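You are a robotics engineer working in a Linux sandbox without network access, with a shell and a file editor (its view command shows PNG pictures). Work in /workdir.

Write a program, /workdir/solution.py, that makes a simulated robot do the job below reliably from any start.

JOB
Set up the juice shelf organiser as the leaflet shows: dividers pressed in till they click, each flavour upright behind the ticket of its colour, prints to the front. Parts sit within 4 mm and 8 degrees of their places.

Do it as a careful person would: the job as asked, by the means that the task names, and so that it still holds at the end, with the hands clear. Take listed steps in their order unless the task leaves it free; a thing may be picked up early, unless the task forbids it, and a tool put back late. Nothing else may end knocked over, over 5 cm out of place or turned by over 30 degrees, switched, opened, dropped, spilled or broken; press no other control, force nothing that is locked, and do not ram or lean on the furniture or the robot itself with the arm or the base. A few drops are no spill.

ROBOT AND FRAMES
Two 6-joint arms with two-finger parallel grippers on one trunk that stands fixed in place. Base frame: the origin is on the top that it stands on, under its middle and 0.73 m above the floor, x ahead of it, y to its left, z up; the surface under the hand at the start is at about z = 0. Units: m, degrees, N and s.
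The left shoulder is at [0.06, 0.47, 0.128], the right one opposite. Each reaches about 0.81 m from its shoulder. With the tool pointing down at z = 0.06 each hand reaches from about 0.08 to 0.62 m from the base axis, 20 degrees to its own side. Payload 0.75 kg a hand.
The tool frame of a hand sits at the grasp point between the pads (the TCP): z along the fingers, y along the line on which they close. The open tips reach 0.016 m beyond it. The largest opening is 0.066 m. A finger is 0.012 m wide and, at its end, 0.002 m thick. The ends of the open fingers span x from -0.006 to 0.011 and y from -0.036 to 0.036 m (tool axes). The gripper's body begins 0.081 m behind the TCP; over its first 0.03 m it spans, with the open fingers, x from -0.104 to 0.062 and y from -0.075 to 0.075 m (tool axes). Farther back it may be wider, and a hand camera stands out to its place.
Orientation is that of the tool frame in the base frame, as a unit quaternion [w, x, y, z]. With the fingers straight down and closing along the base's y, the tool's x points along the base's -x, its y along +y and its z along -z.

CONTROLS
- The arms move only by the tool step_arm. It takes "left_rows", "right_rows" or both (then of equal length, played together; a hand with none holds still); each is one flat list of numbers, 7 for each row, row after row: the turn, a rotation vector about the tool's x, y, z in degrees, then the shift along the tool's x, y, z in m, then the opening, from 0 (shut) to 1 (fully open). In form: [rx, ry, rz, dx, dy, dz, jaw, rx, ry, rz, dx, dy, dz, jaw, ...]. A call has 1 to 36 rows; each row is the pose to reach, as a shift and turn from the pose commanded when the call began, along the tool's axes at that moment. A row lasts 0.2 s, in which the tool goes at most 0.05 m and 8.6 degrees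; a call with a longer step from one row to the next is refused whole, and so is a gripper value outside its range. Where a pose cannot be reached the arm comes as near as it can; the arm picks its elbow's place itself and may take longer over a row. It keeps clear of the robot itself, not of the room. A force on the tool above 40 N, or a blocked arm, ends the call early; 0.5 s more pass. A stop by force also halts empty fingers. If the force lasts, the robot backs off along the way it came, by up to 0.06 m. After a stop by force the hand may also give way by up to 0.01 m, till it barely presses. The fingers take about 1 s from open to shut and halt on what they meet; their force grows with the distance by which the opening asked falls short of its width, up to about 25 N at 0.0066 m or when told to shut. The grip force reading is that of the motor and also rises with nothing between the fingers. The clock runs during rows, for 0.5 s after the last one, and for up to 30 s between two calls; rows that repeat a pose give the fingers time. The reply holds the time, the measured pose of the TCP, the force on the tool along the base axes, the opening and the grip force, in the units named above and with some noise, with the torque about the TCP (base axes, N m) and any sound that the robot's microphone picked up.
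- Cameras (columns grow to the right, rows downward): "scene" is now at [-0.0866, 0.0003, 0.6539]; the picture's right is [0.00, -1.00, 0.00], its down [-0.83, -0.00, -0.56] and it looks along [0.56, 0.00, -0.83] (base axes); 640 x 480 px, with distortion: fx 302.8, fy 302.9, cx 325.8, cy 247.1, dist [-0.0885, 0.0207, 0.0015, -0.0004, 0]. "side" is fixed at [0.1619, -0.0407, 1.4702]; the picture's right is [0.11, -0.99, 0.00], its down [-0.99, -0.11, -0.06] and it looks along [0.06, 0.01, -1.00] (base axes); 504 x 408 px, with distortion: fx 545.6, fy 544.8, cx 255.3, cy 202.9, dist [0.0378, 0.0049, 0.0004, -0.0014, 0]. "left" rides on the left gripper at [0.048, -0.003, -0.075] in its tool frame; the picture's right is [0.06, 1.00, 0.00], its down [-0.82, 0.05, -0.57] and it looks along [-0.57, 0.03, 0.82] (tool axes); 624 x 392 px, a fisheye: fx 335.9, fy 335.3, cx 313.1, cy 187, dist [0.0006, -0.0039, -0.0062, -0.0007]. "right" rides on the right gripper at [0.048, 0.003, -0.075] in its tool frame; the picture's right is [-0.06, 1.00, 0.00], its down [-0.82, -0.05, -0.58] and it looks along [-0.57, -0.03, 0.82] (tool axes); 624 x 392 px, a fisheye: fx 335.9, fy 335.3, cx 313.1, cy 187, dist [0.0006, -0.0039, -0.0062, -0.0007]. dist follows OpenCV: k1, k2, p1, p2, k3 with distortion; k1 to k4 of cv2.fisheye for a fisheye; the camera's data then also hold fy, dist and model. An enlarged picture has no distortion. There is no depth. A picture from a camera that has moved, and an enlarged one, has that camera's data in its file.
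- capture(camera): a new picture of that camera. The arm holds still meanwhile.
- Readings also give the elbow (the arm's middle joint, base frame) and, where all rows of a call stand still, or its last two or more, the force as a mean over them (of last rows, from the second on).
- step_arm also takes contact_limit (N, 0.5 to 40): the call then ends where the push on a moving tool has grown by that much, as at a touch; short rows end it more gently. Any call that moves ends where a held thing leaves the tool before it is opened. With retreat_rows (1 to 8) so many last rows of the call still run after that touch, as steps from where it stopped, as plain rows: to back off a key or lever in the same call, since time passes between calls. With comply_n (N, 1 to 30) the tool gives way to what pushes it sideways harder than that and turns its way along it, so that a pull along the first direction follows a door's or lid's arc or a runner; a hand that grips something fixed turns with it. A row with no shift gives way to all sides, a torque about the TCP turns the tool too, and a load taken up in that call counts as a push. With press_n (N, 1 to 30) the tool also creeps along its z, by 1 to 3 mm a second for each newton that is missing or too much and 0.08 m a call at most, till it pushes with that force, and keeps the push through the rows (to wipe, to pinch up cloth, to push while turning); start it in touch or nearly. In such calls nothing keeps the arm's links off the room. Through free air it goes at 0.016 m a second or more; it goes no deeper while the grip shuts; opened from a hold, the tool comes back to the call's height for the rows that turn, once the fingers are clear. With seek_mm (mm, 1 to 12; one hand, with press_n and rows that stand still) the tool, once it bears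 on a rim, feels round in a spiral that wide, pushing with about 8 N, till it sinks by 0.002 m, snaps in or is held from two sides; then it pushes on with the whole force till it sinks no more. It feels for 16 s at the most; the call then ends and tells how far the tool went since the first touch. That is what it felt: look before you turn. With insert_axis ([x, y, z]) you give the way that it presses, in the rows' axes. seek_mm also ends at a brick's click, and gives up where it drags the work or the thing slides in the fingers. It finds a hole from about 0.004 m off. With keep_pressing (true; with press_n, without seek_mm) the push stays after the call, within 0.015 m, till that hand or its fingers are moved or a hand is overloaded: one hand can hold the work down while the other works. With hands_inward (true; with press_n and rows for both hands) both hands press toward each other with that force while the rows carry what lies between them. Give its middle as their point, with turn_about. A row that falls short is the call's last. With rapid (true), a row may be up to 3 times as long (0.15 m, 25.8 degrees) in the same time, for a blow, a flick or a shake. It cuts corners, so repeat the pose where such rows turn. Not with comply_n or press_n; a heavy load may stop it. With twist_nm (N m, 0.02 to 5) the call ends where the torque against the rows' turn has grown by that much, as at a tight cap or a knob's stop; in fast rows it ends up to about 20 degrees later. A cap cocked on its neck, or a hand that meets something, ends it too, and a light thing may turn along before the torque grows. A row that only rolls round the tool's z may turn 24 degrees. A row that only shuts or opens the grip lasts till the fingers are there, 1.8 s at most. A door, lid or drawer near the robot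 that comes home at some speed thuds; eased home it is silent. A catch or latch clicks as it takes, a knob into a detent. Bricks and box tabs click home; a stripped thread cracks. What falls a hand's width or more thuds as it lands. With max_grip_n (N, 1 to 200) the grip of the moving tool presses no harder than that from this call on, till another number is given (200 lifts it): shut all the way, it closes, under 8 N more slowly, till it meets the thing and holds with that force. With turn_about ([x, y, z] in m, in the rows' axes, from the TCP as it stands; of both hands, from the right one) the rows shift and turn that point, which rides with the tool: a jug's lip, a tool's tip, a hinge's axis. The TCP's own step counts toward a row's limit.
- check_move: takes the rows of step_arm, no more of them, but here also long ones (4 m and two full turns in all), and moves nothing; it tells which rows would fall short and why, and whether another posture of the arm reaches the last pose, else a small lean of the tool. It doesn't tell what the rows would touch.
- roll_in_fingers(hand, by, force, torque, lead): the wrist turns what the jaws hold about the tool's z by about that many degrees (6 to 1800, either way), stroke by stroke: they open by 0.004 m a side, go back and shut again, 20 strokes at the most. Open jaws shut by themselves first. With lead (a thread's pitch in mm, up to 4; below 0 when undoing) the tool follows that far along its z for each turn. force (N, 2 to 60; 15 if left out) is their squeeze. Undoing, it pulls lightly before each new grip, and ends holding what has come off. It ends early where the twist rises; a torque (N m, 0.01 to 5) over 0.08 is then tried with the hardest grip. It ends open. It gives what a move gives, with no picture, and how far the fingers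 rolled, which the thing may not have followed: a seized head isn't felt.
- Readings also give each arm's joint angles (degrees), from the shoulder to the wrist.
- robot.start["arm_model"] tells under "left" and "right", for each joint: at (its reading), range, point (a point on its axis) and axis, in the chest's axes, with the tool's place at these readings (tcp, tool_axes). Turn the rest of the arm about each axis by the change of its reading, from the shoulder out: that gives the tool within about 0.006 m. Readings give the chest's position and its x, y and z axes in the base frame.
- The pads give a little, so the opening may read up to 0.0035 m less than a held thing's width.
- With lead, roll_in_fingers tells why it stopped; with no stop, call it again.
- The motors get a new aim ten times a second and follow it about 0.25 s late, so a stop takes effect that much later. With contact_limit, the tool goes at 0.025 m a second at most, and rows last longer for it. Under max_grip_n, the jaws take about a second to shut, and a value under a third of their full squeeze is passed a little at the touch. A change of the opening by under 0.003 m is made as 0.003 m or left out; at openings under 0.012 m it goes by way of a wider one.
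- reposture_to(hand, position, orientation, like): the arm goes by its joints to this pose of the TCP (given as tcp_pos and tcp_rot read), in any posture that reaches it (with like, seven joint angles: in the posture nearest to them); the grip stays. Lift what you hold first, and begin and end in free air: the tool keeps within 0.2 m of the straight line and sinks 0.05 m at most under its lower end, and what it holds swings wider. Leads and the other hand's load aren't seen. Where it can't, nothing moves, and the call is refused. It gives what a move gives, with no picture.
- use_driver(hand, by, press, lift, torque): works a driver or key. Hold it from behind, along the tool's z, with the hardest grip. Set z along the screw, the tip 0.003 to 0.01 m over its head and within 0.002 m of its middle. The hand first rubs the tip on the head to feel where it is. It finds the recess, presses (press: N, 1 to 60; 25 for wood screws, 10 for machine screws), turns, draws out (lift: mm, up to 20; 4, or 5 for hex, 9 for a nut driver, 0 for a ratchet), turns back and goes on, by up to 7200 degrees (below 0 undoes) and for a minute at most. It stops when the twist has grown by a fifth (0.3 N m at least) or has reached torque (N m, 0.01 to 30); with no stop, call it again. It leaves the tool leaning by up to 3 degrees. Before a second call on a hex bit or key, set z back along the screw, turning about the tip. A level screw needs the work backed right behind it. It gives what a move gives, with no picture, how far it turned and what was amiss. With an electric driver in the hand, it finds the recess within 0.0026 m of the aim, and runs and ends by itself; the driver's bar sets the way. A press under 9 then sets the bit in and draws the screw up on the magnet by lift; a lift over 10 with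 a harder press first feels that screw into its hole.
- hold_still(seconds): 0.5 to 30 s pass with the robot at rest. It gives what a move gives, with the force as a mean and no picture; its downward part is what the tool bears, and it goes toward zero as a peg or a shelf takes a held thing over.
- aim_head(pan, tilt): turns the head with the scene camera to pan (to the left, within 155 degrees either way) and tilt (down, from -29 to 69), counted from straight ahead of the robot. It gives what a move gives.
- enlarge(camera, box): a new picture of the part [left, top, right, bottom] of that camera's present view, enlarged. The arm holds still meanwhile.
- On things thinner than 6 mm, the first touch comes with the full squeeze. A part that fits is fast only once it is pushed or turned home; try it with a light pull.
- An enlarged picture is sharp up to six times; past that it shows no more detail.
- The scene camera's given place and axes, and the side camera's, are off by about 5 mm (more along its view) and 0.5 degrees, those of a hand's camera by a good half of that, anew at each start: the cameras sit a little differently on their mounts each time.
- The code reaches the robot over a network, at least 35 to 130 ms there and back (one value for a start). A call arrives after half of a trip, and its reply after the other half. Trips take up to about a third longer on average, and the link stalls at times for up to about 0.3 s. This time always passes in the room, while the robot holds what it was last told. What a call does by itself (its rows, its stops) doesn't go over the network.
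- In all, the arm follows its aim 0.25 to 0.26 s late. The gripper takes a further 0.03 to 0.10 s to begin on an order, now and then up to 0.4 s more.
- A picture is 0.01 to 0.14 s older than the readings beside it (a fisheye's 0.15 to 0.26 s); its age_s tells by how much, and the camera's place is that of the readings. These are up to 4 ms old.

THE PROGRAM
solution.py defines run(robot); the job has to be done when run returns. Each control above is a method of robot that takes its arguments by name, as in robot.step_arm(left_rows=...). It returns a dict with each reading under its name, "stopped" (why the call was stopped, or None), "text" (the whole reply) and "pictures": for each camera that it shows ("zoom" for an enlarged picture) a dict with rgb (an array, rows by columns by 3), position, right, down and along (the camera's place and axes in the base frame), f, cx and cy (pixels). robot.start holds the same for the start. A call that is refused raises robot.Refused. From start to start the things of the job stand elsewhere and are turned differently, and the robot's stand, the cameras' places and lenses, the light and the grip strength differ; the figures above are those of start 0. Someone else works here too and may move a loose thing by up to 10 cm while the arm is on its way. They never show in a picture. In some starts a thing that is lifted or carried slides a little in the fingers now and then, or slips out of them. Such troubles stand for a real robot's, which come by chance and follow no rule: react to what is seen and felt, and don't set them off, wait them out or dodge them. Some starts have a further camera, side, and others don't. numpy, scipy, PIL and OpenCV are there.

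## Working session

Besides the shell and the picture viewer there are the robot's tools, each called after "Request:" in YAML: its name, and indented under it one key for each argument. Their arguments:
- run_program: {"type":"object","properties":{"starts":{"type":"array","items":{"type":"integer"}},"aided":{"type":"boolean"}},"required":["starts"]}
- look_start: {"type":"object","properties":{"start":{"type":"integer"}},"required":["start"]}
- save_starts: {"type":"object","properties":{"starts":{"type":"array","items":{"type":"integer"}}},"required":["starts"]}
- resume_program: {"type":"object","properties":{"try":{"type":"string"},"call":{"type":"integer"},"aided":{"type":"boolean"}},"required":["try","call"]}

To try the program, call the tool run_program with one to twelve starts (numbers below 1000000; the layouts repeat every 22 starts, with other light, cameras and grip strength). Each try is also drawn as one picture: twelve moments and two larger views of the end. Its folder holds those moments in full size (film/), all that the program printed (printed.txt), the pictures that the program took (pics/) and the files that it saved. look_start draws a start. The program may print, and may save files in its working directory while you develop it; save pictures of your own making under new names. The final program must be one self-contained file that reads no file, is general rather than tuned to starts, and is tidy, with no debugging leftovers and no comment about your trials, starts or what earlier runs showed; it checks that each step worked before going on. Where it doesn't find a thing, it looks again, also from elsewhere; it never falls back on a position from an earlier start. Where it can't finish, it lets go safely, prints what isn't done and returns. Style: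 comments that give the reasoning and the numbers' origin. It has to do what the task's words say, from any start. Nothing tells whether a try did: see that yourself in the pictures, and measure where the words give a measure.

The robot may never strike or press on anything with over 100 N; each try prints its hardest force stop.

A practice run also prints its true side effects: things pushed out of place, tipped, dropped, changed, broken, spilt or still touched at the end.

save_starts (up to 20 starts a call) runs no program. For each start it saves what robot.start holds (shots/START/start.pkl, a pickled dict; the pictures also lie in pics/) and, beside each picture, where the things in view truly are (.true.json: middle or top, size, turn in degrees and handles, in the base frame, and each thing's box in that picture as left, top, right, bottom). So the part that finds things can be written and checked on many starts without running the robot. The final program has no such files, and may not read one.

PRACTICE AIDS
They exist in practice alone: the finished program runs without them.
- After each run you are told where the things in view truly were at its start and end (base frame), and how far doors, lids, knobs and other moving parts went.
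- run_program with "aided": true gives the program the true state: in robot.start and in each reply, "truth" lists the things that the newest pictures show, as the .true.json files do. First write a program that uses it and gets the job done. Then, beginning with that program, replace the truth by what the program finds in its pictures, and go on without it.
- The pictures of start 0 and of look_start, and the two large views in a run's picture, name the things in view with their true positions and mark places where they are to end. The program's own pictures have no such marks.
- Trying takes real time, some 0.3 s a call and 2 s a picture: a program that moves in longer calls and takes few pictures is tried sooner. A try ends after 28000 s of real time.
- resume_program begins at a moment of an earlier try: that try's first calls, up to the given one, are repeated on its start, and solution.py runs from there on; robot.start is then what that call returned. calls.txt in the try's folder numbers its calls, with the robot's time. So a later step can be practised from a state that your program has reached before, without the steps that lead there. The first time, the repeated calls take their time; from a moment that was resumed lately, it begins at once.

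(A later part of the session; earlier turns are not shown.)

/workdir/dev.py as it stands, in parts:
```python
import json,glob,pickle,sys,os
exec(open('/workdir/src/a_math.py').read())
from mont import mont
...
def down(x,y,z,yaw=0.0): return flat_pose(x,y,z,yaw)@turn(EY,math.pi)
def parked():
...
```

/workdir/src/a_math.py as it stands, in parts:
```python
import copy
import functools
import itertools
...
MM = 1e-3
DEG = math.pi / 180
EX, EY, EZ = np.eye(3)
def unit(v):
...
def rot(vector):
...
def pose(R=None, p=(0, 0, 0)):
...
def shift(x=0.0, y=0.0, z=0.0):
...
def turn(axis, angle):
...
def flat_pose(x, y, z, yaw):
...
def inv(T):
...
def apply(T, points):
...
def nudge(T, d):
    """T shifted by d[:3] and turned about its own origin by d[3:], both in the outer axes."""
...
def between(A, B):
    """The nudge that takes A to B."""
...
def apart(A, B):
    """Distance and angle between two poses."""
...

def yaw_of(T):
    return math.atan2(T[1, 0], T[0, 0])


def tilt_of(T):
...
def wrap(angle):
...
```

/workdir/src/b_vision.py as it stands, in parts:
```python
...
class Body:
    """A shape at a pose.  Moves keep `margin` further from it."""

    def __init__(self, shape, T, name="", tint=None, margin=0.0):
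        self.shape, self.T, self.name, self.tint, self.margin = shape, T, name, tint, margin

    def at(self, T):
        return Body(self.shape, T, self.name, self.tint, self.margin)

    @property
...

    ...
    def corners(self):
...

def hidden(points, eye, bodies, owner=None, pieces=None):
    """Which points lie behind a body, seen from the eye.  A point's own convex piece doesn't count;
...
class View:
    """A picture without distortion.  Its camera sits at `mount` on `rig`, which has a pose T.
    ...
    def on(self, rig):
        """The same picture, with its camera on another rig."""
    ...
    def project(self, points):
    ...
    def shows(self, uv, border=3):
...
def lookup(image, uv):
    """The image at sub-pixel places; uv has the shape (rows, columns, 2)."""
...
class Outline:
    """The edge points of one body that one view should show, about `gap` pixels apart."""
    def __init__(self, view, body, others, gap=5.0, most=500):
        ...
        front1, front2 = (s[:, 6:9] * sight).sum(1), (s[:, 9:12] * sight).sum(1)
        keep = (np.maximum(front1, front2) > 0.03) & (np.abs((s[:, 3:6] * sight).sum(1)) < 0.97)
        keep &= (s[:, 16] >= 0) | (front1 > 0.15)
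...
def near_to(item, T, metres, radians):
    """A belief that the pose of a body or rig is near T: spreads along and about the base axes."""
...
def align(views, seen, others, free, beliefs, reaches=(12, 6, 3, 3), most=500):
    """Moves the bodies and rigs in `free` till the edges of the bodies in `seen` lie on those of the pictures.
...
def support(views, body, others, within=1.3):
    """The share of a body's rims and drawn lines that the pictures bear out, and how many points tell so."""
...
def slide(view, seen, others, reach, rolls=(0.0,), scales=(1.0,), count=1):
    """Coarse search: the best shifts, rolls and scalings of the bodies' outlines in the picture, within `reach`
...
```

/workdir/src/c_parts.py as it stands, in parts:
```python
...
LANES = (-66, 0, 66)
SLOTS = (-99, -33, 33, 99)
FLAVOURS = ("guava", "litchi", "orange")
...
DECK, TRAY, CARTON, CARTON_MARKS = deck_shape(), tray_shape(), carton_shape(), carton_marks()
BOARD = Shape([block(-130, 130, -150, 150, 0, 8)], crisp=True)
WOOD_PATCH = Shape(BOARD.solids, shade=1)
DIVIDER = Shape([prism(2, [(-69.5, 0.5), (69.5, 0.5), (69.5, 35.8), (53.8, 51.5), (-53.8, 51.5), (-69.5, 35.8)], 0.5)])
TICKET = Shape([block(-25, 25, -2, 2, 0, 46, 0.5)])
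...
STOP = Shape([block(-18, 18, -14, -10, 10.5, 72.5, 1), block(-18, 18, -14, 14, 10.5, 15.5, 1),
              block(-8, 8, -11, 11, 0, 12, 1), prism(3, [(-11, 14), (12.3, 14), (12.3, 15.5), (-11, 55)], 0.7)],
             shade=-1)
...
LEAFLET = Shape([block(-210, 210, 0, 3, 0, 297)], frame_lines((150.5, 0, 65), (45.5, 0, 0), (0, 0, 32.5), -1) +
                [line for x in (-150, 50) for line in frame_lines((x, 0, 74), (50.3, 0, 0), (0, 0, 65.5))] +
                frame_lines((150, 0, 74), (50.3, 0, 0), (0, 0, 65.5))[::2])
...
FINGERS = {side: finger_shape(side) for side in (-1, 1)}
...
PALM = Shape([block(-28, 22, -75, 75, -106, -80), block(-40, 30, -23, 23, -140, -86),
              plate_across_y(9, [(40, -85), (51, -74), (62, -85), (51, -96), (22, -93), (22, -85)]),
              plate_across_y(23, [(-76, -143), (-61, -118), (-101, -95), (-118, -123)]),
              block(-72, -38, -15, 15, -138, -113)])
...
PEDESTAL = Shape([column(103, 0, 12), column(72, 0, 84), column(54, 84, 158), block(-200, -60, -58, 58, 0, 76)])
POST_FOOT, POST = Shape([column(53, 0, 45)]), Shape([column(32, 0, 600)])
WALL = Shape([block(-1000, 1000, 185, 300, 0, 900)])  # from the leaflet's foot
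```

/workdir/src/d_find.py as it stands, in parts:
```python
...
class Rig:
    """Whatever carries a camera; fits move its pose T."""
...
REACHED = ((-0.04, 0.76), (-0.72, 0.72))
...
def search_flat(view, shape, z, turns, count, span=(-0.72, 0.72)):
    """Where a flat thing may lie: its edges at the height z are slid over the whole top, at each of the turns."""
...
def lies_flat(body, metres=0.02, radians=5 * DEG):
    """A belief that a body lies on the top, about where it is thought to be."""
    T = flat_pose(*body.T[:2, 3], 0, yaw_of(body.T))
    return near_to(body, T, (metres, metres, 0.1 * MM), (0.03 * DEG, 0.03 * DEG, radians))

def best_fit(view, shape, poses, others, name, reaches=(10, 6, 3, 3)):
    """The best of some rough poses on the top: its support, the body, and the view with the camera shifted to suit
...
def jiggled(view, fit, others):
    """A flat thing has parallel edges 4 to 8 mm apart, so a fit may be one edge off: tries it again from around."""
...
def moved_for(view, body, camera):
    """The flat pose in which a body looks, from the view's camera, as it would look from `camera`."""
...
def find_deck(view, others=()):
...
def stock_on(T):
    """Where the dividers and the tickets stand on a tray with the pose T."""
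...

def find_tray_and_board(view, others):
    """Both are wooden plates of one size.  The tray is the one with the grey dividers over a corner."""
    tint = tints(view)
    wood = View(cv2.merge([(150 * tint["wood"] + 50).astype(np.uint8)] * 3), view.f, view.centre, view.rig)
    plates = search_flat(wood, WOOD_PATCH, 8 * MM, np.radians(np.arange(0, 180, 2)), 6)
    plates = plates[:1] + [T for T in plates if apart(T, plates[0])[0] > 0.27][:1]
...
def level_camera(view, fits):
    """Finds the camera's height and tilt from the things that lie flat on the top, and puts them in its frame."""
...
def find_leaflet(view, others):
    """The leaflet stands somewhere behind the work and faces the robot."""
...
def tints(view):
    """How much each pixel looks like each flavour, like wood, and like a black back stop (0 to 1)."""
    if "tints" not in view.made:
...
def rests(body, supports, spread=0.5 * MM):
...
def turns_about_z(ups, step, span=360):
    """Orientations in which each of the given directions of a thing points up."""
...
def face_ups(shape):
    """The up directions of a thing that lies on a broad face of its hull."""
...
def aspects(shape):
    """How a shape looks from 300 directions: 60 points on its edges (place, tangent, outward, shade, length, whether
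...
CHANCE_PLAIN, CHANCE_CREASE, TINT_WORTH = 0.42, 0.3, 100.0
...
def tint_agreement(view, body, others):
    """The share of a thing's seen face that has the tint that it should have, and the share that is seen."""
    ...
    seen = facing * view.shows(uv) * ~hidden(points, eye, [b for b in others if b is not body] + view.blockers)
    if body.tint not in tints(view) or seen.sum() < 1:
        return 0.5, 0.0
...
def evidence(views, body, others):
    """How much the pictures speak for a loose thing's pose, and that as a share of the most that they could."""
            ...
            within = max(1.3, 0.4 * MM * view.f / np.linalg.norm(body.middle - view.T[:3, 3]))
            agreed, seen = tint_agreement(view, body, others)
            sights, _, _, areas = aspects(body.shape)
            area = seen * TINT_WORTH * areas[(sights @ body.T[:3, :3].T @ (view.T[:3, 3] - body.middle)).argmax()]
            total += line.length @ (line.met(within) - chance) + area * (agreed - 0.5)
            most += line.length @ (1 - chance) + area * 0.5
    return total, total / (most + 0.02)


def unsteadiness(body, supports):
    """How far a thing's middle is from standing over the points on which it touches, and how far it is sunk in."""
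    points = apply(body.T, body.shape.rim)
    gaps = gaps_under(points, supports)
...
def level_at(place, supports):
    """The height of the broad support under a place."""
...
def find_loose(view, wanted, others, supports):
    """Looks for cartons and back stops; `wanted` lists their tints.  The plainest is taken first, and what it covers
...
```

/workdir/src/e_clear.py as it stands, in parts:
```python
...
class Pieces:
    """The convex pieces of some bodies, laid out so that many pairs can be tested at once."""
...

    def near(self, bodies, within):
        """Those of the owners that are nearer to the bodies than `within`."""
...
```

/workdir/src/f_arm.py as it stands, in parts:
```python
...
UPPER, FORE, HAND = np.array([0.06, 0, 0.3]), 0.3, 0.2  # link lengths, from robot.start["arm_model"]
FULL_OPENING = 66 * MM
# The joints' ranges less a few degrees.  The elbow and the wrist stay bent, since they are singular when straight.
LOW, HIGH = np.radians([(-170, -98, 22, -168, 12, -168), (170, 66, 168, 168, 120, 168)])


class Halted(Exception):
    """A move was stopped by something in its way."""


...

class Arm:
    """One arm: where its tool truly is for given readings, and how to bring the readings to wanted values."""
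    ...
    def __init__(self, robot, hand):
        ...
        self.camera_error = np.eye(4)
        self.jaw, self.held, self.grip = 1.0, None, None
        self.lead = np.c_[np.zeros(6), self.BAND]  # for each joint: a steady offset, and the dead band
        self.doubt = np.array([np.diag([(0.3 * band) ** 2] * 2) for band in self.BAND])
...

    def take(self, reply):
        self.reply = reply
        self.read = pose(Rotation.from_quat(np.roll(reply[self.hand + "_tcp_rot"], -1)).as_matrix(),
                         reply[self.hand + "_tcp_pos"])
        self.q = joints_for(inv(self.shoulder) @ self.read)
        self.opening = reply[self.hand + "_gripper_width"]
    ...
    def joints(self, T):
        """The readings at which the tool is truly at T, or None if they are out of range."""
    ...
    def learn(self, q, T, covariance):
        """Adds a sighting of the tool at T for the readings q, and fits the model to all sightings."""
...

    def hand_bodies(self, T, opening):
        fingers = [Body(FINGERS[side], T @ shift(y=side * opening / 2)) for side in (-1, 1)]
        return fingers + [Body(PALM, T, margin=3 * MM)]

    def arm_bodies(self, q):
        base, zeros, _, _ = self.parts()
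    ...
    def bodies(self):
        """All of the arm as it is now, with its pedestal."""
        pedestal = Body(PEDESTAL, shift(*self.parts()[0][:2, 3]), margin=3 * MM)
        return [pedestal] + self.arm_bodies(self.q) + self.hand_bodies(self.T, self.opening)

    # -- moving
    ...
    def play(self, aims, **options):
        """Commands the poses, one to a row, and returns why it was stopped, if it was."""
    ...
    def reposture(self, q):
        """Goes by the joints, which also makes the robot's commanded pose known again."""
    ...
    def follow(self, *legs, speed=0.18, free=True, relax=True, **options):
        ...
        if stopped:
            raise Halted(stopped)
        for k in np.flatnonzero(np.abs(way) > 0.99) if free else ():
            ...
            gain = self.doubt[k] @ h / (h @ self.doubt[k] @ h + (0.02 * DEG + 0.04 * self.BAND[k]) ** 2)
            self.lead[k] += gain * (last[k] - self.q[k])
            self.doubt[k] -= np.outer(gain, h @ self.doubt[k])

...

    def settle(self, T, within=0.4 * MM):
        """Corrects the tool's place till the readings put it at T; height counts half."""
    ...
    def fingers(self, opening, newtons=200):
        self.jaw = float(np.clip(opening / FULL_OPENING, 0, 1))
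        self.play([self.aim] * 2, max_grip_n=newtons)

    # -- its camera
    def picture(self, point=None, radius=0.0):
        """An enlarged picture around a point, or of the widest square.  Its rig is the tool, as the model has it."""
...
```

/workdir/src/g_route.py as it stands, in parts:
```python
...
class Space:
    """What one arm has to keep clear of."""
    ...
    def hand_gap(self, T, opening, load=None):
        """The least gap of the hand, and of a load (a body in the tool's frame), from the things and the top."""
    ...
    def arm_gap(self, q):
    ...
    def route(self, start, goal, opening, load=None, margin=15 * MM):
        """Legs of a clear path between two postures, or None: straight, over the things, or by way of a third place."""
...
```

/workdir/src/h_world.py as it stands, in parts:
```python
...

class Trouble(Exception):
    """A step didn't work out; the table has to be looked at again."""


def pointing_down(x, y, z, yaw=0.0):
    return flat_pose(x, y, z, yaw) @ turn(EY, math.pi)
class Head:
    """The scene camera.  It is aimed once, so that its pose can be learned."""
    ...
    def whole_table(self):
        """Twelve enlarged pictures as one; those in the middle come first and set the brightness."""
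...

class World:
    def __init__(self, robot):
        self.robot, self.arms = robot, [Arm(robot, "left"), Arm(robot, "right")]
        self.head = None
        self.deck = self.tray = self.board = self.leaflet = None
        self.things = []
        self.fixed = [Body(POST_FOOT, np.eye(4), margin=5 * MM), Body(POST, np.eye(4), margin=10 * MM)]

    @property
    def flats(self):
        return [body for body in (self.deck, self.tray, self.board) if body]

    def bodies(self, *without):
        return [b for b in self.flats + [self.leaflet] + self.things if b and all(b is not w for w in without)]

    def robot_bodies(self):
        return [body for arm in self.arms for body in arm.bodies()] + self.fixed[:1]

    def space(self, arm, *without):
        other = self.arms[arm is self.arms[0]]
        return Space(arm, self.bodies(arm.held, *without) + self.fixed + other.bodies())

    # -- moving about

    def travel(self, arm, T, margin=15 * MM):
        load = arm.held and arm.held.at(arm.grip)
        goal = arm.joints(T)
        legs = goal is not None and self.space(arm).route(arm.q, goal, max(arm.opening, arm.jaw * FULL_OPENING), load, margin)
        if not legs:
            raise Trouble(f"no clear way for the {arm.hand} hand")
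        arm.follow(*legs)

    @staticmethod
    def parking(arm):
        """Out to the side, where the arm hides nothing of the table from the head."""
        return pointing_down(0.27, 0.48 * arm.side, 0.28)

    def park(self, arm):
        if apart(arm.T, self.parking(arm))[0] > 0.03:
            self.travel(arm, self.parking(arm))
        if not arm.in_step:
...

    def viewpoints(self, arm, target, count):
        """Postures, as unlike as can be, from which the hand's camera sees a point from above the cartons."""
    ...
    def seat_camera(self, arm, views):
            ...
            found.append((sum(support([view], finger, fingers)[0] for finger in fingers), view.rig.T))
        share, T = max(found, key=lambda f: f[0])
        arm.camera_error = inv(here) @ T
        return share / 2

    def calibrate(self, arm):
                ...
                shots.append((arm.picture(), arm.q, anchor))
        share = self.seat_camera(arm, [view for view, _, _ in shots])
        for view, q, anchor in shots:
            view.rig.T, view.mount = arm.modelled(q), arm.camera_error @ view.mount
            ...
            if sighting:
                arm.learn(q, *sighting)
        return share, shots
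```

View /workdir/v/a.png

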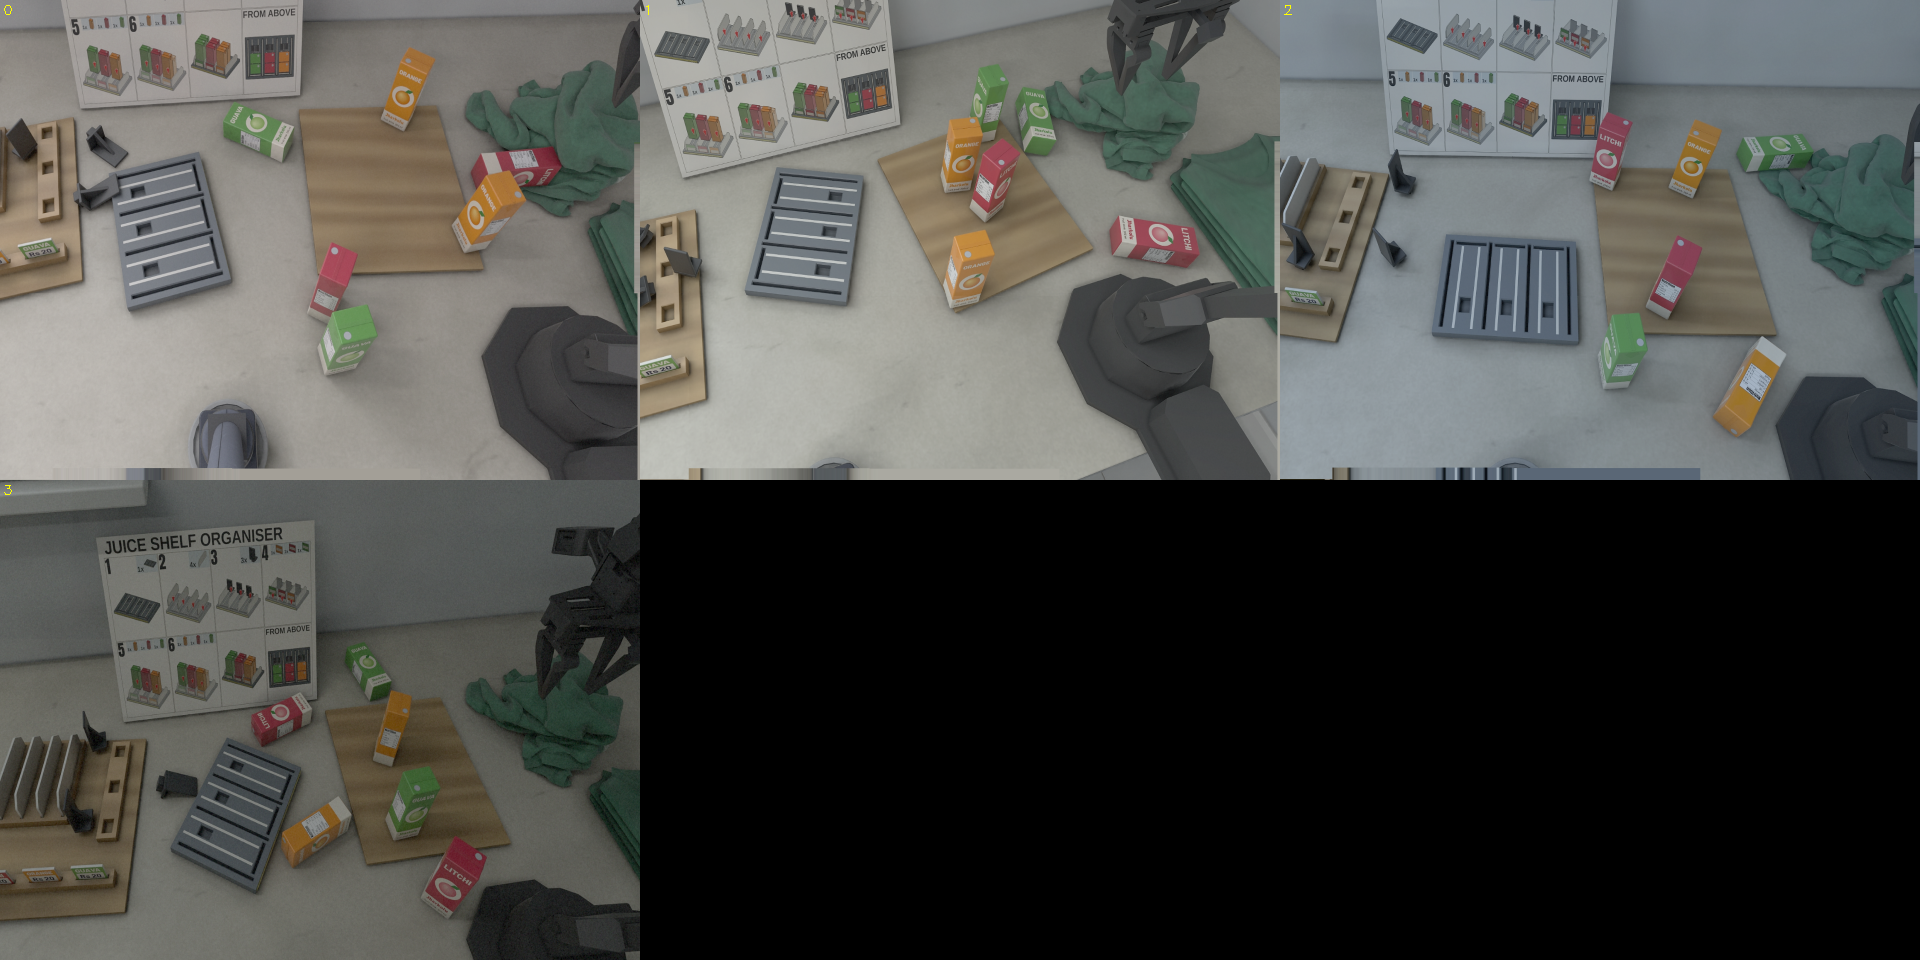

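```bash
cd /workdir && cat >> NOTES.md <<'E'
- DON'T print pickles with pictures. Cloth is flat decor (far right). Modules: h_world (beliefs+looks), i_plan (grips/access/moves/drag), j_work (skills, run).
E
python3 - <<'E'
import re
def sub(f,a,b,n=1):
    s=open(f).read(); assert a in s,(f,a); open(f,'w').write(s.replace(a,b) if n==0 else s.replace(a,b,n))
sub('src/a_math.py','import copy\n','import collections\nimport copy\n')
sub('src/a_math.py','''def yaw_of(T):''','''def level_part(T):
    return flat_pose(T[0, 3], T[1, 3], 0, yaw_of(T))


def yaw_of(T):''')
sub('src/b_vision.py','''    """A shape at a pose.  Moves keep `margin` further from it."""

    def __init__(self, shape, T, name="", tint=None, margin=0.0):
        self.shape, self.T, self.name, self.tint, self.margin = shape, T, name, tint, margin
''','''    """A shape at a pose.  Moves keep `margin` further from it.  It rides `on` a flat thing, or on none."""

    def __init__(self, shape, T, name="", tint=None, margin=0.0, on=None):
        self.shape, self.T, self.name, self.tint, self.margin, self.on = shape, T, name, tint, margin, on
''')
sub('src/b_vision.py','sight).sum(1)) < 0.97)','sight).sum(1)) < 0.99)')
sub('src/d_find.py','''    T = flat_pose(*body.T[:2, 3], 0, yaw_of(body.T))
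    return near_to(body, T, (metres''','''    return near_to(body, level_part(body.T), (metres''')
sub('src/d_find.py','''            agreed, seen = tint_agreement(view, body, others)
            sights, _, _, areas = aspects(body.shape)
            area = seen * TINT_WORTH * areas[(sights @ body.T[:3, :3].T @ (view.T[:3, 3] - body.middle)).argmax()]
            total += line.length @ (line.met(within) - chance) + area * (agreed - 0.5)
            most += line.length @ (1 - chance) + area * 0.5
''','''            total += line.length @ (line.met(within) - chance)
            most += line.length @ (1 - chance)
            if body.tint and body.shape in (CARTON, STOP):
                agreed, seen = tint_agreement(view, body, others)
                sights, _, _, areas = aspects(body.shape)
                area = seen * TINT_WORTH * areas[(sights @ body.T[:3, :3].T @ (view.T[:3, 3] - body.middle)).argmax()]
                total, most = total + area * (agreed - 0.5), most + area * 0.5
''')
sub('src/d_find.py','if body.tint not in tints(view) or seen.sum() < 1:','if seen.sum() < 1:')
open('src/d_find.py','a').write('''

def best_of(views, body, starts, others, beliefs, reaches=(10, 6, 4, 3, 3)):
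    """Fits a body's edges from each of some poses, and leaves it at the best fit, whose share is returned.
    Its tint isn't used: close up, faces mirror what is around them."""
    others, found = [b for b in others if b is not body], []
    for T in starts:
        trial = Body(body.shape, T)
        held_to = beliefs(trial)
        align(views, [trial], others, [trial], held_to, reaches, most=250)
        total, share = evidence(views, trial, others)
        doubt = sum(np.sum(errors(trial.T) ** 2) for _, errors in held_to)
        found.append((total - 1.5 * MM * doubt, share, trial.T))
    _, share, body.T = max(found, key=lambda f: f[0])
    return share


def turn_dot_back(view, carton, others):
    """A carton's two wide faces look alike, but the foil dot for the straw is by its back right corner.
    Turns the pose about if need be, and returns whether the dot was seen."""
    spots = apply(carton.T, np.array([[(s * (13.3 + x), s * (11 + y), 120.2) for x, y in
                                       ((0, 0), (2, 0), (-2, 0), (0, 2), (0, -2))] for s in (1, -1)]) * MM)
    eye, uv = view.T[:3, 3], view.project(spots)
    blockers = [b for b in others if b is not carton] + view.blockers
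    if carton.T[:3, 2] @ unit(eye - spots[0, 0]) < 0.3 or not view.shows(uv).all() or hidden(spots[:, 0], eye, blockers).any():
        return False
    colours = lookup(view.rgb, uv).mean(1) + 1
    grey = colours.min(1) / colours.max(1)  # about 0.85 for foil, 0.2 to 0.6 for the print
    if grey[1] > grey[0]:
        carton.T = carton.T @ turn(EZ, math.pi)
    return abs(grey[0] - grey[1]) > 0.12


def flavours_at(view, patches, blockers):
    """Shares the flavours out among three patches of points, by their tints."""
    scores = []
    for points in patches:
        seen = ~hidden(points, view.T[:3, 3], blockers + view.blockers)
        uv = view.project(points)[None]
        scores.append({name: lookup(tints(view)[name], uv)[0] @ seen / (seen.sum() + 5) for name in FLAVOURS})
    return max(itertools.permutations(FLAVOURS), key=lambda order: sum(s[name] for s, name in zip(scores, order)))


def patch_on(T, xs, y, zs):
    return apply(T, np.array([(x, y, z) for x in np.linspace(*xs, 12) for z in np.linspace(*zs, 6)]) * MM)
''')
sub('src/e_clear.py','''    def near(self, bodies, within):''','''    def each_gap(self, bodies, within=0.03):
        """The same for each of these pieces."""
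        _, j, gap = Pieces(bodies).gaps(self, within)
        out = np.full(len(self.owners), within)
        np.minimum.at(out, j, gap)
        return out

    def near(self, bodies, within):''')
sub('src/f_arm.py','''            self.lead[k] += gain * (last[k] - self.q[k])
''','''            self.lead[k] += gain * np.clip(last[k] - self.q[k], -self.BAND[k], self.BAND[k])
            self.lead[k, 1] = np.clip(self.lead[k, 1], 0.3 * self.BAND[k], 1.8 * self.BAND[k])
''')
sub('src/f_arm.py','''    def take(self, reply):
        self.reply = reply
''','''    def take(self, reply):
        self.reply = reply
        self.clicked |= any(line.startswith("heard") and ("snap" in line or "click" in line)
                            for line in reply["text"].splitlines())
''')
sub('src/f_arm.py','''        self.jaw, self.held, self.grip = 1.0, None, None
''','''        self.jaw, self.clicked = 1.0, False
        self.held = self.grip = None
        self.way_out = []  # poses that lead back into free air
''')
sub('src/f_arm.py','''        """All of the arm as it is now, with its pedestal."""
        pedestal = Body(PEDESTAL, shift(*self.parts()[0][:2, 3]), margin=3 * MM)
        return [pedestal] + self.arm_bodies(self.q) + self.hand_bodies(self.T, self.opening)
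''','''        """All of the arm as it is now, with its pedestal and what it holds."""
        pedestal = Body(PEDESTAL, shift(*self.parts()[0][:2, 3]), margin=3 * MM)
        load = [self.load.at(self.T @ self.load.T)] if self.held else []
        return [pedestal] + self.arm_bodies(self.q) + self.hand_bodies(self.T, self.opening) + load

    @property
    def load(self):
        """What it holds, in the tool's frame."""
        return self.held and self.held.at(inv(self.grip.tool))
''')
sub('src/f_arm.py','''    def settle(self, T, within=0.4 * MM):''','''    def go(self, *poses, **options):
        """Straight moves from pose to pose."""
        legs = [self.line(T, start) for start, T in zip((self.T,) + poses, poses)]
        if not all(legs):
            raise Trouble(f"the {self.hand} arm can't reach")
        self.follow(*legs, **options)

    def settle(self, T, within=0.4 * MM):''')
sub('src/f_arm.py','''class Halted(Exception):
    """A move was stopped by something in its way."""
''','''class Trouble(Exception):
    """A step didn't work out; the table has to be looked at again."""
''')
sub('src/f_arm.py','raise Halted(stopped)','raise Trouble(stopped)')
sub('src/f_arm.py','''        self.play([self.aim] * 2, max_grip_n=newtons)
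''','''        self.play([self.aim] * 2, max_grip_n=newtons)
''')
s=open('src/h_world.py').read()
a=s.index('class Trouble'); b=s.index('def pointing_down')
s=s[:a]+s[b:]
a=s.index('class World:'); b=s.index('    def viewpoints(')
s=s[:a]+'''class World:
    """The robot, and where the things are believed to be."""

    def __init__(self, robot):
        self.arms = [Arm(robot, "left"), Arm(robot, "right")]
        for arm in self.arms:
            arm.reposture(arm.joints(self.parking(arm)))
        self.head = Head(robot)
        self.fixed = [Body(POST_FOOT, np.eye(4), margin=5 * MM), Body(POST, np.eye(4), margin=10 * MM)]
        self.deck = self.tray = self.board = self.leaflet = self.table = None
        self.things, self.lanes = [], FLAVOURS
        self.missing = [Body(CARTON, None, name + " carton", name) for name in FLAVOURS * 2]
        self.missing += [Body(STOP, None, "back stop", "stop") for _ in LANES]

    @property
    def flats(self):
        return [body for body in (self.deck, self.tray, self.board) if body]

    def bodies(self, *without):
        return [b for b in self.flats + [self.leaflet] + self.things if b and b not in without]

    def robot_bodies(self):
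        return [body for arm in self.arms for body in arm.bodies()] + self.fixed[:1]

    def other(self, arm):
        return self.arms[arm is self.arms[0]]

    def space(self, arm, *without):
        return Space(arm, self.bodies(*without) + self.fixed + self.other(arm).bodies())

    def move_flat(self, flat, T):
        for body in self.things:
            if body.on is flat:
                body.T = T @ inv(flat.T) @ body.T
        flat.T = T

    def add(self, body):
        body.on = next((flat for flat in self.flats if level_at(body.middle, [flat]) > 0), None)
        self.things.append(body)

    def lose(self, body):
        self.things = [b for b in self.things if b is not body]
        self.missing.append(body)

    # -- moving about

    def travel(self, arm, T, margin=15 * MM):
        goal, space, opening = arm.joints(T), self.space(arm), max(arm.opening, arm.jaw * FULL_OPENING)
        for least in (margin, margin / 2) if goal is not None else ():
            legs = space.route(arm.q, goal, opening, arm.load, least)
            if legs:
                arm.local = np.eye(4) if apart(arm.T, T)[0] > 0.05 else arm.local
                return arm.follow(*legs)
        raise Trouble(f"no clear way for the {arm.hand} hand")

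    @staticmethod
    def parking(arm):
        """Out to the side, where the arm hides nothing of the table from the head."""
        return pointing_down(0.27, 0.48 * arm.side, 0.28)

    def park(self, arm):
        if apart(arm.T, self.parking(arm))[0] > 0.03:
            self.travel(arm, self.parking(arm))
        if not arm.in_step:
            arm.reposture(arm.q)

    # -- looking with the head

    def picture_table(self):
        for arm in self.arms:
            self.park(arm)
        self.table = None
        self.table = self.head.whole_table()
        self.table.blockers = self.robot_bodies()
        return self.table

    def first_survey(self):
        view = self.picture_table()
        deck = find_deck(view)
        tray, board = find_tray_and_board(view, [deck[1]])
        if min(deck[0], tray[0]) < 0.45:
            raise Trouble("can't make out the deck and the tray")
        level_camera(view, [fit for fit in (deck, tray, board) if fit and fit[0] > 0.55])
        self.deck, self.tray, self.board = deck[1], Body(TRAY, tray[1].T, "tray"), board and board[1]
        self.leaflet = find_leaflet(view, self.flats)[1]
        self.leaflet.margin = 3 * MM
        self.fixed.append(Body(WALL, level_part(self.leaflet.T), margin=0.01))
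        for body in stock_on(self.tray.T):
            self.add(body)
        self.search(view)
        # A ticket's colour is in the band along its top; the leaflet's view from above shows each lane's.
        tickets = [body for body in self.things if body.shape is TICKET]
        bands = [patch_on(ticket.T, (-22, 22), -2.4, (33, 42)) for ticket in tickets]
        for ticket, name in zip(tickets, flavours_at(view, bands, self.things)):
            ticket.name, ticket.tint = name + " ticket", name
        panels = [patch_on(self.leaflet.T, (x - 7, x + 7), -0.5, (42, 68)) for x in (125, 151.5, 178)]
        self.lanes = flavours_at(view, panels, self.things)
        view.made.clear()

    def search(self, view):
        """Looks for the things that are missing."""
        for shape in (CARTON, STOP):
            wanted = [body.tint for body in self.missing if body.shape is shape]
            for found in find_loose(view, wanted, self.bodies(), self.bodies() if shape is STOP else self.flats):
                body = next(b for b in self.missing if b.shape is shape and b.tint == found.tint)
                self.missing.remove(body)
                body.T = found.T
                self.add(body)
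                if shape is CARTON:
                    turn_dot_back(view, body, self.bodies())

    def survey(self):
        """Checks that each thing is where it is believed to be, and looks for those that aren't."""
        view = self.picture_table()
        for flat in self.flats:
            others = self.bodies(flat)
            share, found, loose = best_fit(view, flat.shape, [flat.T], others, flat.name, (6, 4, 3, 3))
            if share < 0.6:
                others = [b for b in others if b.on is not flat]
                share, found, loose = max((share, found, loose), find_again(view, flat, others), key=lambda f: f[0])
            if share > 0.4:
                self.move_flat(flat, moved_for(view, found, loose.T))
        for body in list(self.things):
            trial, others = body.at(body.T), self.bodies(body)
            if seen_share(view, body, others) > 0.35:
                align([view], [trial], others, [trial], [near_to(trial, body.T, 2 * MM, 1.5 * DEG)], (6, 4, 3, 3), 250)
                if evidence([view], trial, others)[1] < 0.15:
                    self.lose(body)
        self.search(view)
        view.made.clear()

    # -- looking with a hand

    def fix_rig(self, view, flat, spread):
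        """Fits the camera's pose to a flat thing and the parts that stand in its slots.  Returns whether it could."""
        others, guess = self.bodies(), view.rig.T
        seen = [flat] + [b for b in self.things if b.on is flat and b.shape in (DIVIDER, TICKET) and tilt_of(b.T) < DEG]

        def tried(T):
            view.rig.T = T
            align([view], seen, others, [view.rig], [near_to(view.rig, guess, *spread)], (10, 6, 4, 3, 3), 400)
            share, count = support([view], flat, others, 1.6)
            return share * (count > 25), view.rig.T

        found = [tried(guess)]
        if found[0][0] < 0.8:
            view.rig.T = guess
            cameras = slide(view, seen, others, 70, np.radians([-2, 0, 2]), (0.98, 1, 1.02), 4)
            found += [tried(camera @ inv(view.mount)) for camera in cameras]
        share, T = max(found, key=lambda f: f[0])
        view.rig.T = T if share > 0.58 else guess
        return share > 0.58

    def look(self, arm, flat=None, point=None):
        """A picture from the hand.  A flat thing in it tells the tool's height and lean, and where that thing lies."""
        view = arm.picture(point, 1.0)
        modelled, arm.local = view.rig.T, np.eye(4)
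        view.blockers = arm.hand_bodies(modelled, arm.opening)[:2] + arm.bodies()[7:]
        if flat:
            if not self.fix_rig(view, flat, ((6 * MM, 6 * MM, 2 * MM), (0.3 * DEG, 0.3 * DEG, 2 * DEG))):
                raise Trouble(f"the {flat.name} isn't where it was")
            T = level_part(modelled @ inv(view.rig.T) @ flat.T)
            view.rig.T = T @ inv(flat.T) @ view.rig.T
            self.move_flat(flat, T)
            arm.local = view.rig.T @ inv(modelled)
        view.blockers = arm.hand_bodies(arm.T, arm.opening)[:2]
        return view

    def head_view(self, point, flat):
        """The head's close view of a place by a flat thing, as a list that is empty if it can't be matched to that."""
        view = self.head.picture(point, 0.1).on(Rig(self.head.rig.T))
        view.blockers = self.robot_bodies()
        matched = self.fix_rig(view, flat, (3 * MM, (0.1 * DEG, 0.1 * DEG, 0.5 * DEG)))
        view.blockers = [body for arm in self.arms for body in arm.bodies()[:7]]
        return [view] if matched else []

    def look_at(self, arm, body):
        """Finds a thing's pose from close by, before the hand goes for it."""
        slotted = body.on and body.shape in (DIVIDER, TICKET) and tilt_of(body.T) < 5 * DEG
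        view = self.look(arm, body.on if slotted or body.on is self.deck else None, body.middle)
        was, others = body.T, self.bodies(body)
        if slotted:
            share = best_of([view], body, [was], others, lambda b: [near_to(b, was, 0.6 * MM, 0.5 * DEG)], (6, 4, 3, 3))
        else:
            share = self.refit(view, body)
        if share < 0.3:
            self.lose(body)
            raise Trouble(f"the {body.name} isn't where it was")
        if body.shape is CARTON:
            turn_dot_back(view, body, others)

    def refit(self, view, body):
        """Fits a loose thing that is within 2 cm or so of its believed pose."""
        was, others = body.T, self.bodies(body)

        def beliefs(trial):
            return [near_to(trial, trial.T, 10 * MM, 6 * DEG), rests(trial, others, 1.5 * MM)]

        reach = min(150, 0.025 * view.f / np.linalg.norm(body.middle - view.T[:3, 3]))
        cameras = slide(view, [body], others, reach, np.radians([-6, -3, 0, 3, 6]), (0.94, 0.97, 1, 1.03, 1.06), 4)
        share = best_of([view], body, [was] + [view.T @ inv(camera) @ was for camera in cameras], others, beliefs)
        tipped = [nudge(body.T, np.r_[0, 0, 0, s * axis * 4 * DEG]) for axis in body.T[:3, :2].T for s in (-1, 1)]
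        top = apply(body.T, body.shape.corners.max(0) * EZ)
        tipped = [shift(*top - apply(T, body.shape.corners.max(0) * EZ)) @ T for T in tipped]
        return best_of([view], body, [body.T] + tipped, others, beliefs) if share < 0.6 else share

    def look_in_hand(self, arm, views):
        """Finds how the held thing sits in the fingers.  It may have swung about the pads or slid down."""
        T, body, others = arm.T, arm.held, self.bodies()
        pads, was = T @ shift(*PADS), T @ inv(arm.grip.tool)

        def beliefs(trial):
            spread = np.array([4 * MM, 0.6 * MM, 4 * MM, 1.5 * DEG, 7 * DEG, 1.5 * DEG])
            return [([trial], lambda P: between(np.eye(4), inv(pads) @ P @ inv(was) @ pads) / spread)]

        def slid(angles, drops):
            return [shift(z=-drop * MM) @ pads @ turn(EY, a * DEG) @ inv(pads) @ was for a in angles for drop in drops]

        share = best_of(views, body, slid((0, -4, 4), (0, 4)), others, beliefs)
        if share < 0.55:
            share = best_of(views, body, [body.T] + slid((0, -5, 5, -10, 10, -16, 16, -24, 24), (0, 5, 10)), others, beliefs)
        if share > 0.2:
            arm.grip = arm.grip._replace(tool=inv(body.T) @ T)
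        return share

    # -- learning the arms

'''+s[b:]
s=s.replace("""        share = self.seat_camera(arm, [view for view, _, _ in shots])
""","""        self.seat_camera(arm, [view for view, _, _ in shots])
""").replace("""                arm.learn(q, *sighting)
        return share, shots
""","""                arm.learn(q, *sighting)
        if len(arm.sightings) < 3:
            raise Trouble(f"the {arm.hand} hand's camera doesn't make out the deck")
""").replace("""        share, T = max(found, key=lambda f: f[0])
        arm.camera_error = inv(here) @ T
        return share / 2
""","""        arm.camera_error = inv(here) @ max(found, key=lambda f: f[0])[1]
""")
s=s.replace("arm.bodies()[7:]","arm.bodies()[7:]")
open('src/h_world.py','w').write(s)
open('src/d_find.py','a').write('''

def seen_share(view, body, others):
    """How much of a thing's outline isn't hidden."""
    bare = view.on(view.rig)
    bare.blockers = []
    return Outline(view, body, others).length.sum() / (Outline(bare, body, []).length.sum() + MM)


def find_again(view, flat, others):
    """The best fit of a flat thing that has been moved."""
    if flat.shape is DECK:
        return jiggled(view, find_deck(view, others), others)
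    plates = search_flat(wood_view(view), WOOD_PATCH, 8 * MM, yaw_of(flat.T) + np.radians(np.arange(-44, 45, 2)), 4)
    return jiggled(view, best_fit(view, flat.shape, [T for T in plates if apart(T, flat.T)[0] < 0.15] + [flat.T],
                                  others, flat.name), others)
''')
sub('src/d_find.py','''def find_tray_and_board(view, others):
    """Both are wooden plates of one size.  The tray is the one with the grey dividers over a corner."""
    tint = tints(view)
    wood = View(cv2.merge([(150 * tint["wood"] + 50).astype(np.uint8)] * 3), view.f, view.centre, view.rig)
    plates = search_flat(wood, WOOD_PATCH''','''def wood_view(view):
    return View(cv2.merge([(150 * tints(view)["wood"] + 50).astype(np.uint8)] * 3), view.f, view.centre, view.rig)


def find_tray_and_board(view, others):
    """Both are wooden plates of one size.  The tray is the one with the grey dividers over a corner."""
    tint = tints(view)
    plates = search_flat(wood_view(view), WOOD_PATCH''')
sub('src/f_arm.py','FULL_OPENING = 66 * MM\n','FULL_OPENING = 66 * MM\nPADS = np.array([3.5, 0, 13]) * MM  # where the fingertips bear, in the tool\'s frame\n')
E
cat > src/i_plan.py <<'E'
# ------------------------------------------------------------------ grips

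# The tool's pose in the thing's frame, the width between the pads, how much less good it is than the best,
# and whether the thing may be set into the deck with it.
Grip = collections.namedtuple("Grip", "tool width cost final")
# How a hand gets to a thing and away with it: its opening, how far it backs off empty, the shifts that lift the
# thing clear, and how tight all that is.
Access = collections.namedtuple("Access", "opening back lifts cost")
Move = collections.namedtuple("Move", "cost arm body grip goal access")

# Where each part can be pinched: the point (mm), the closing axis, the width (mm), the cost, and whether final.
# Pads on the edges of a plate are set 2 mm towards one face, so that the tips stay off the top if it lies flat.
PINCHES = {
    CARTON: [((0, 0, 99), EX, 47, 0, True), ((0, 0, 99), EY, 38, 0.3, False)] +
            [((0, 0, z), axis, width, cost, False) for z, cost in ((64, 0.3), (54, 0.5), (22, 0.5))
             for axis, width in ((EX, 47), (EY, 38))],
    STOP: [((0, -12, 62), EY, 4, 0, True), ((0, -12, 60), EX, 36, 0.4, True), ((0, -3, 25), EX, 6, 0.5, True)] +
          [((x, -12, 62), EY, 4, 0.2, True) for x in (-8, 8)] +
          [((0, y, z), EX, 36, 0.7, True) for y in (-13.5, -10.2) for z in (60, 42)] +
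          [((0, 0, 5), EX, 16, 1.0, False), ((0, 4, 13), EX, 36, 1.0, False), ((0, 0, 5), EY, 22, 1.0, False)],
    DIVIDER: [((0, 0, 35), EX, 4, 0, True)],
    TICKET: [((0, 0, 32), EY, 4, 0, True)],
}
# A carton of 0.2 kg needs 2 N or so; a hard grip would dent it.
SQUEEZE = collections.defaultdict(lambda: 200, {CARTON: 11})


@functools.lru_cache(maxsize=None)
def grips(shape):
    """Each pinch from all round its closing axis, as far as the fingers and the palm stay clear of the thing."""
    found, thing = [], Pieces([Body(shape, np.eye(4))])
    for point, axis, width, cost, final in PINCHES[shape]:
        first = -EZ if axis[2] == 0 else -EX
        for y, angle in itertools.product((axis, -axis), np.radians(np.arange(0, 360, 10))):
            z = rot(axis * angle) @ first
            R = np.array([np.cross(y, z), y, z]).T
            tool = pose(R, np.array(point) * MM - R @ PADS)
            if min(thing.gap(hand_bodies(tool, (width + more) * MM)) for more in (2, 8)) > 0:
                found.append(Grip(tool, width * MM, cost, final))
    return found


def stance_cost(arm, body, grip, T):
    """How awkward it is for an arm to have a thing at T in a grip, whatever is around; infinite if it can't be."""
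    tool = T @ grip.tool
    lean = math.acos(np.clip(-tool[2, 2], -1, 1))
    # Pads hardly resist a swing, so a carton has to hang under them or be held at its middle.
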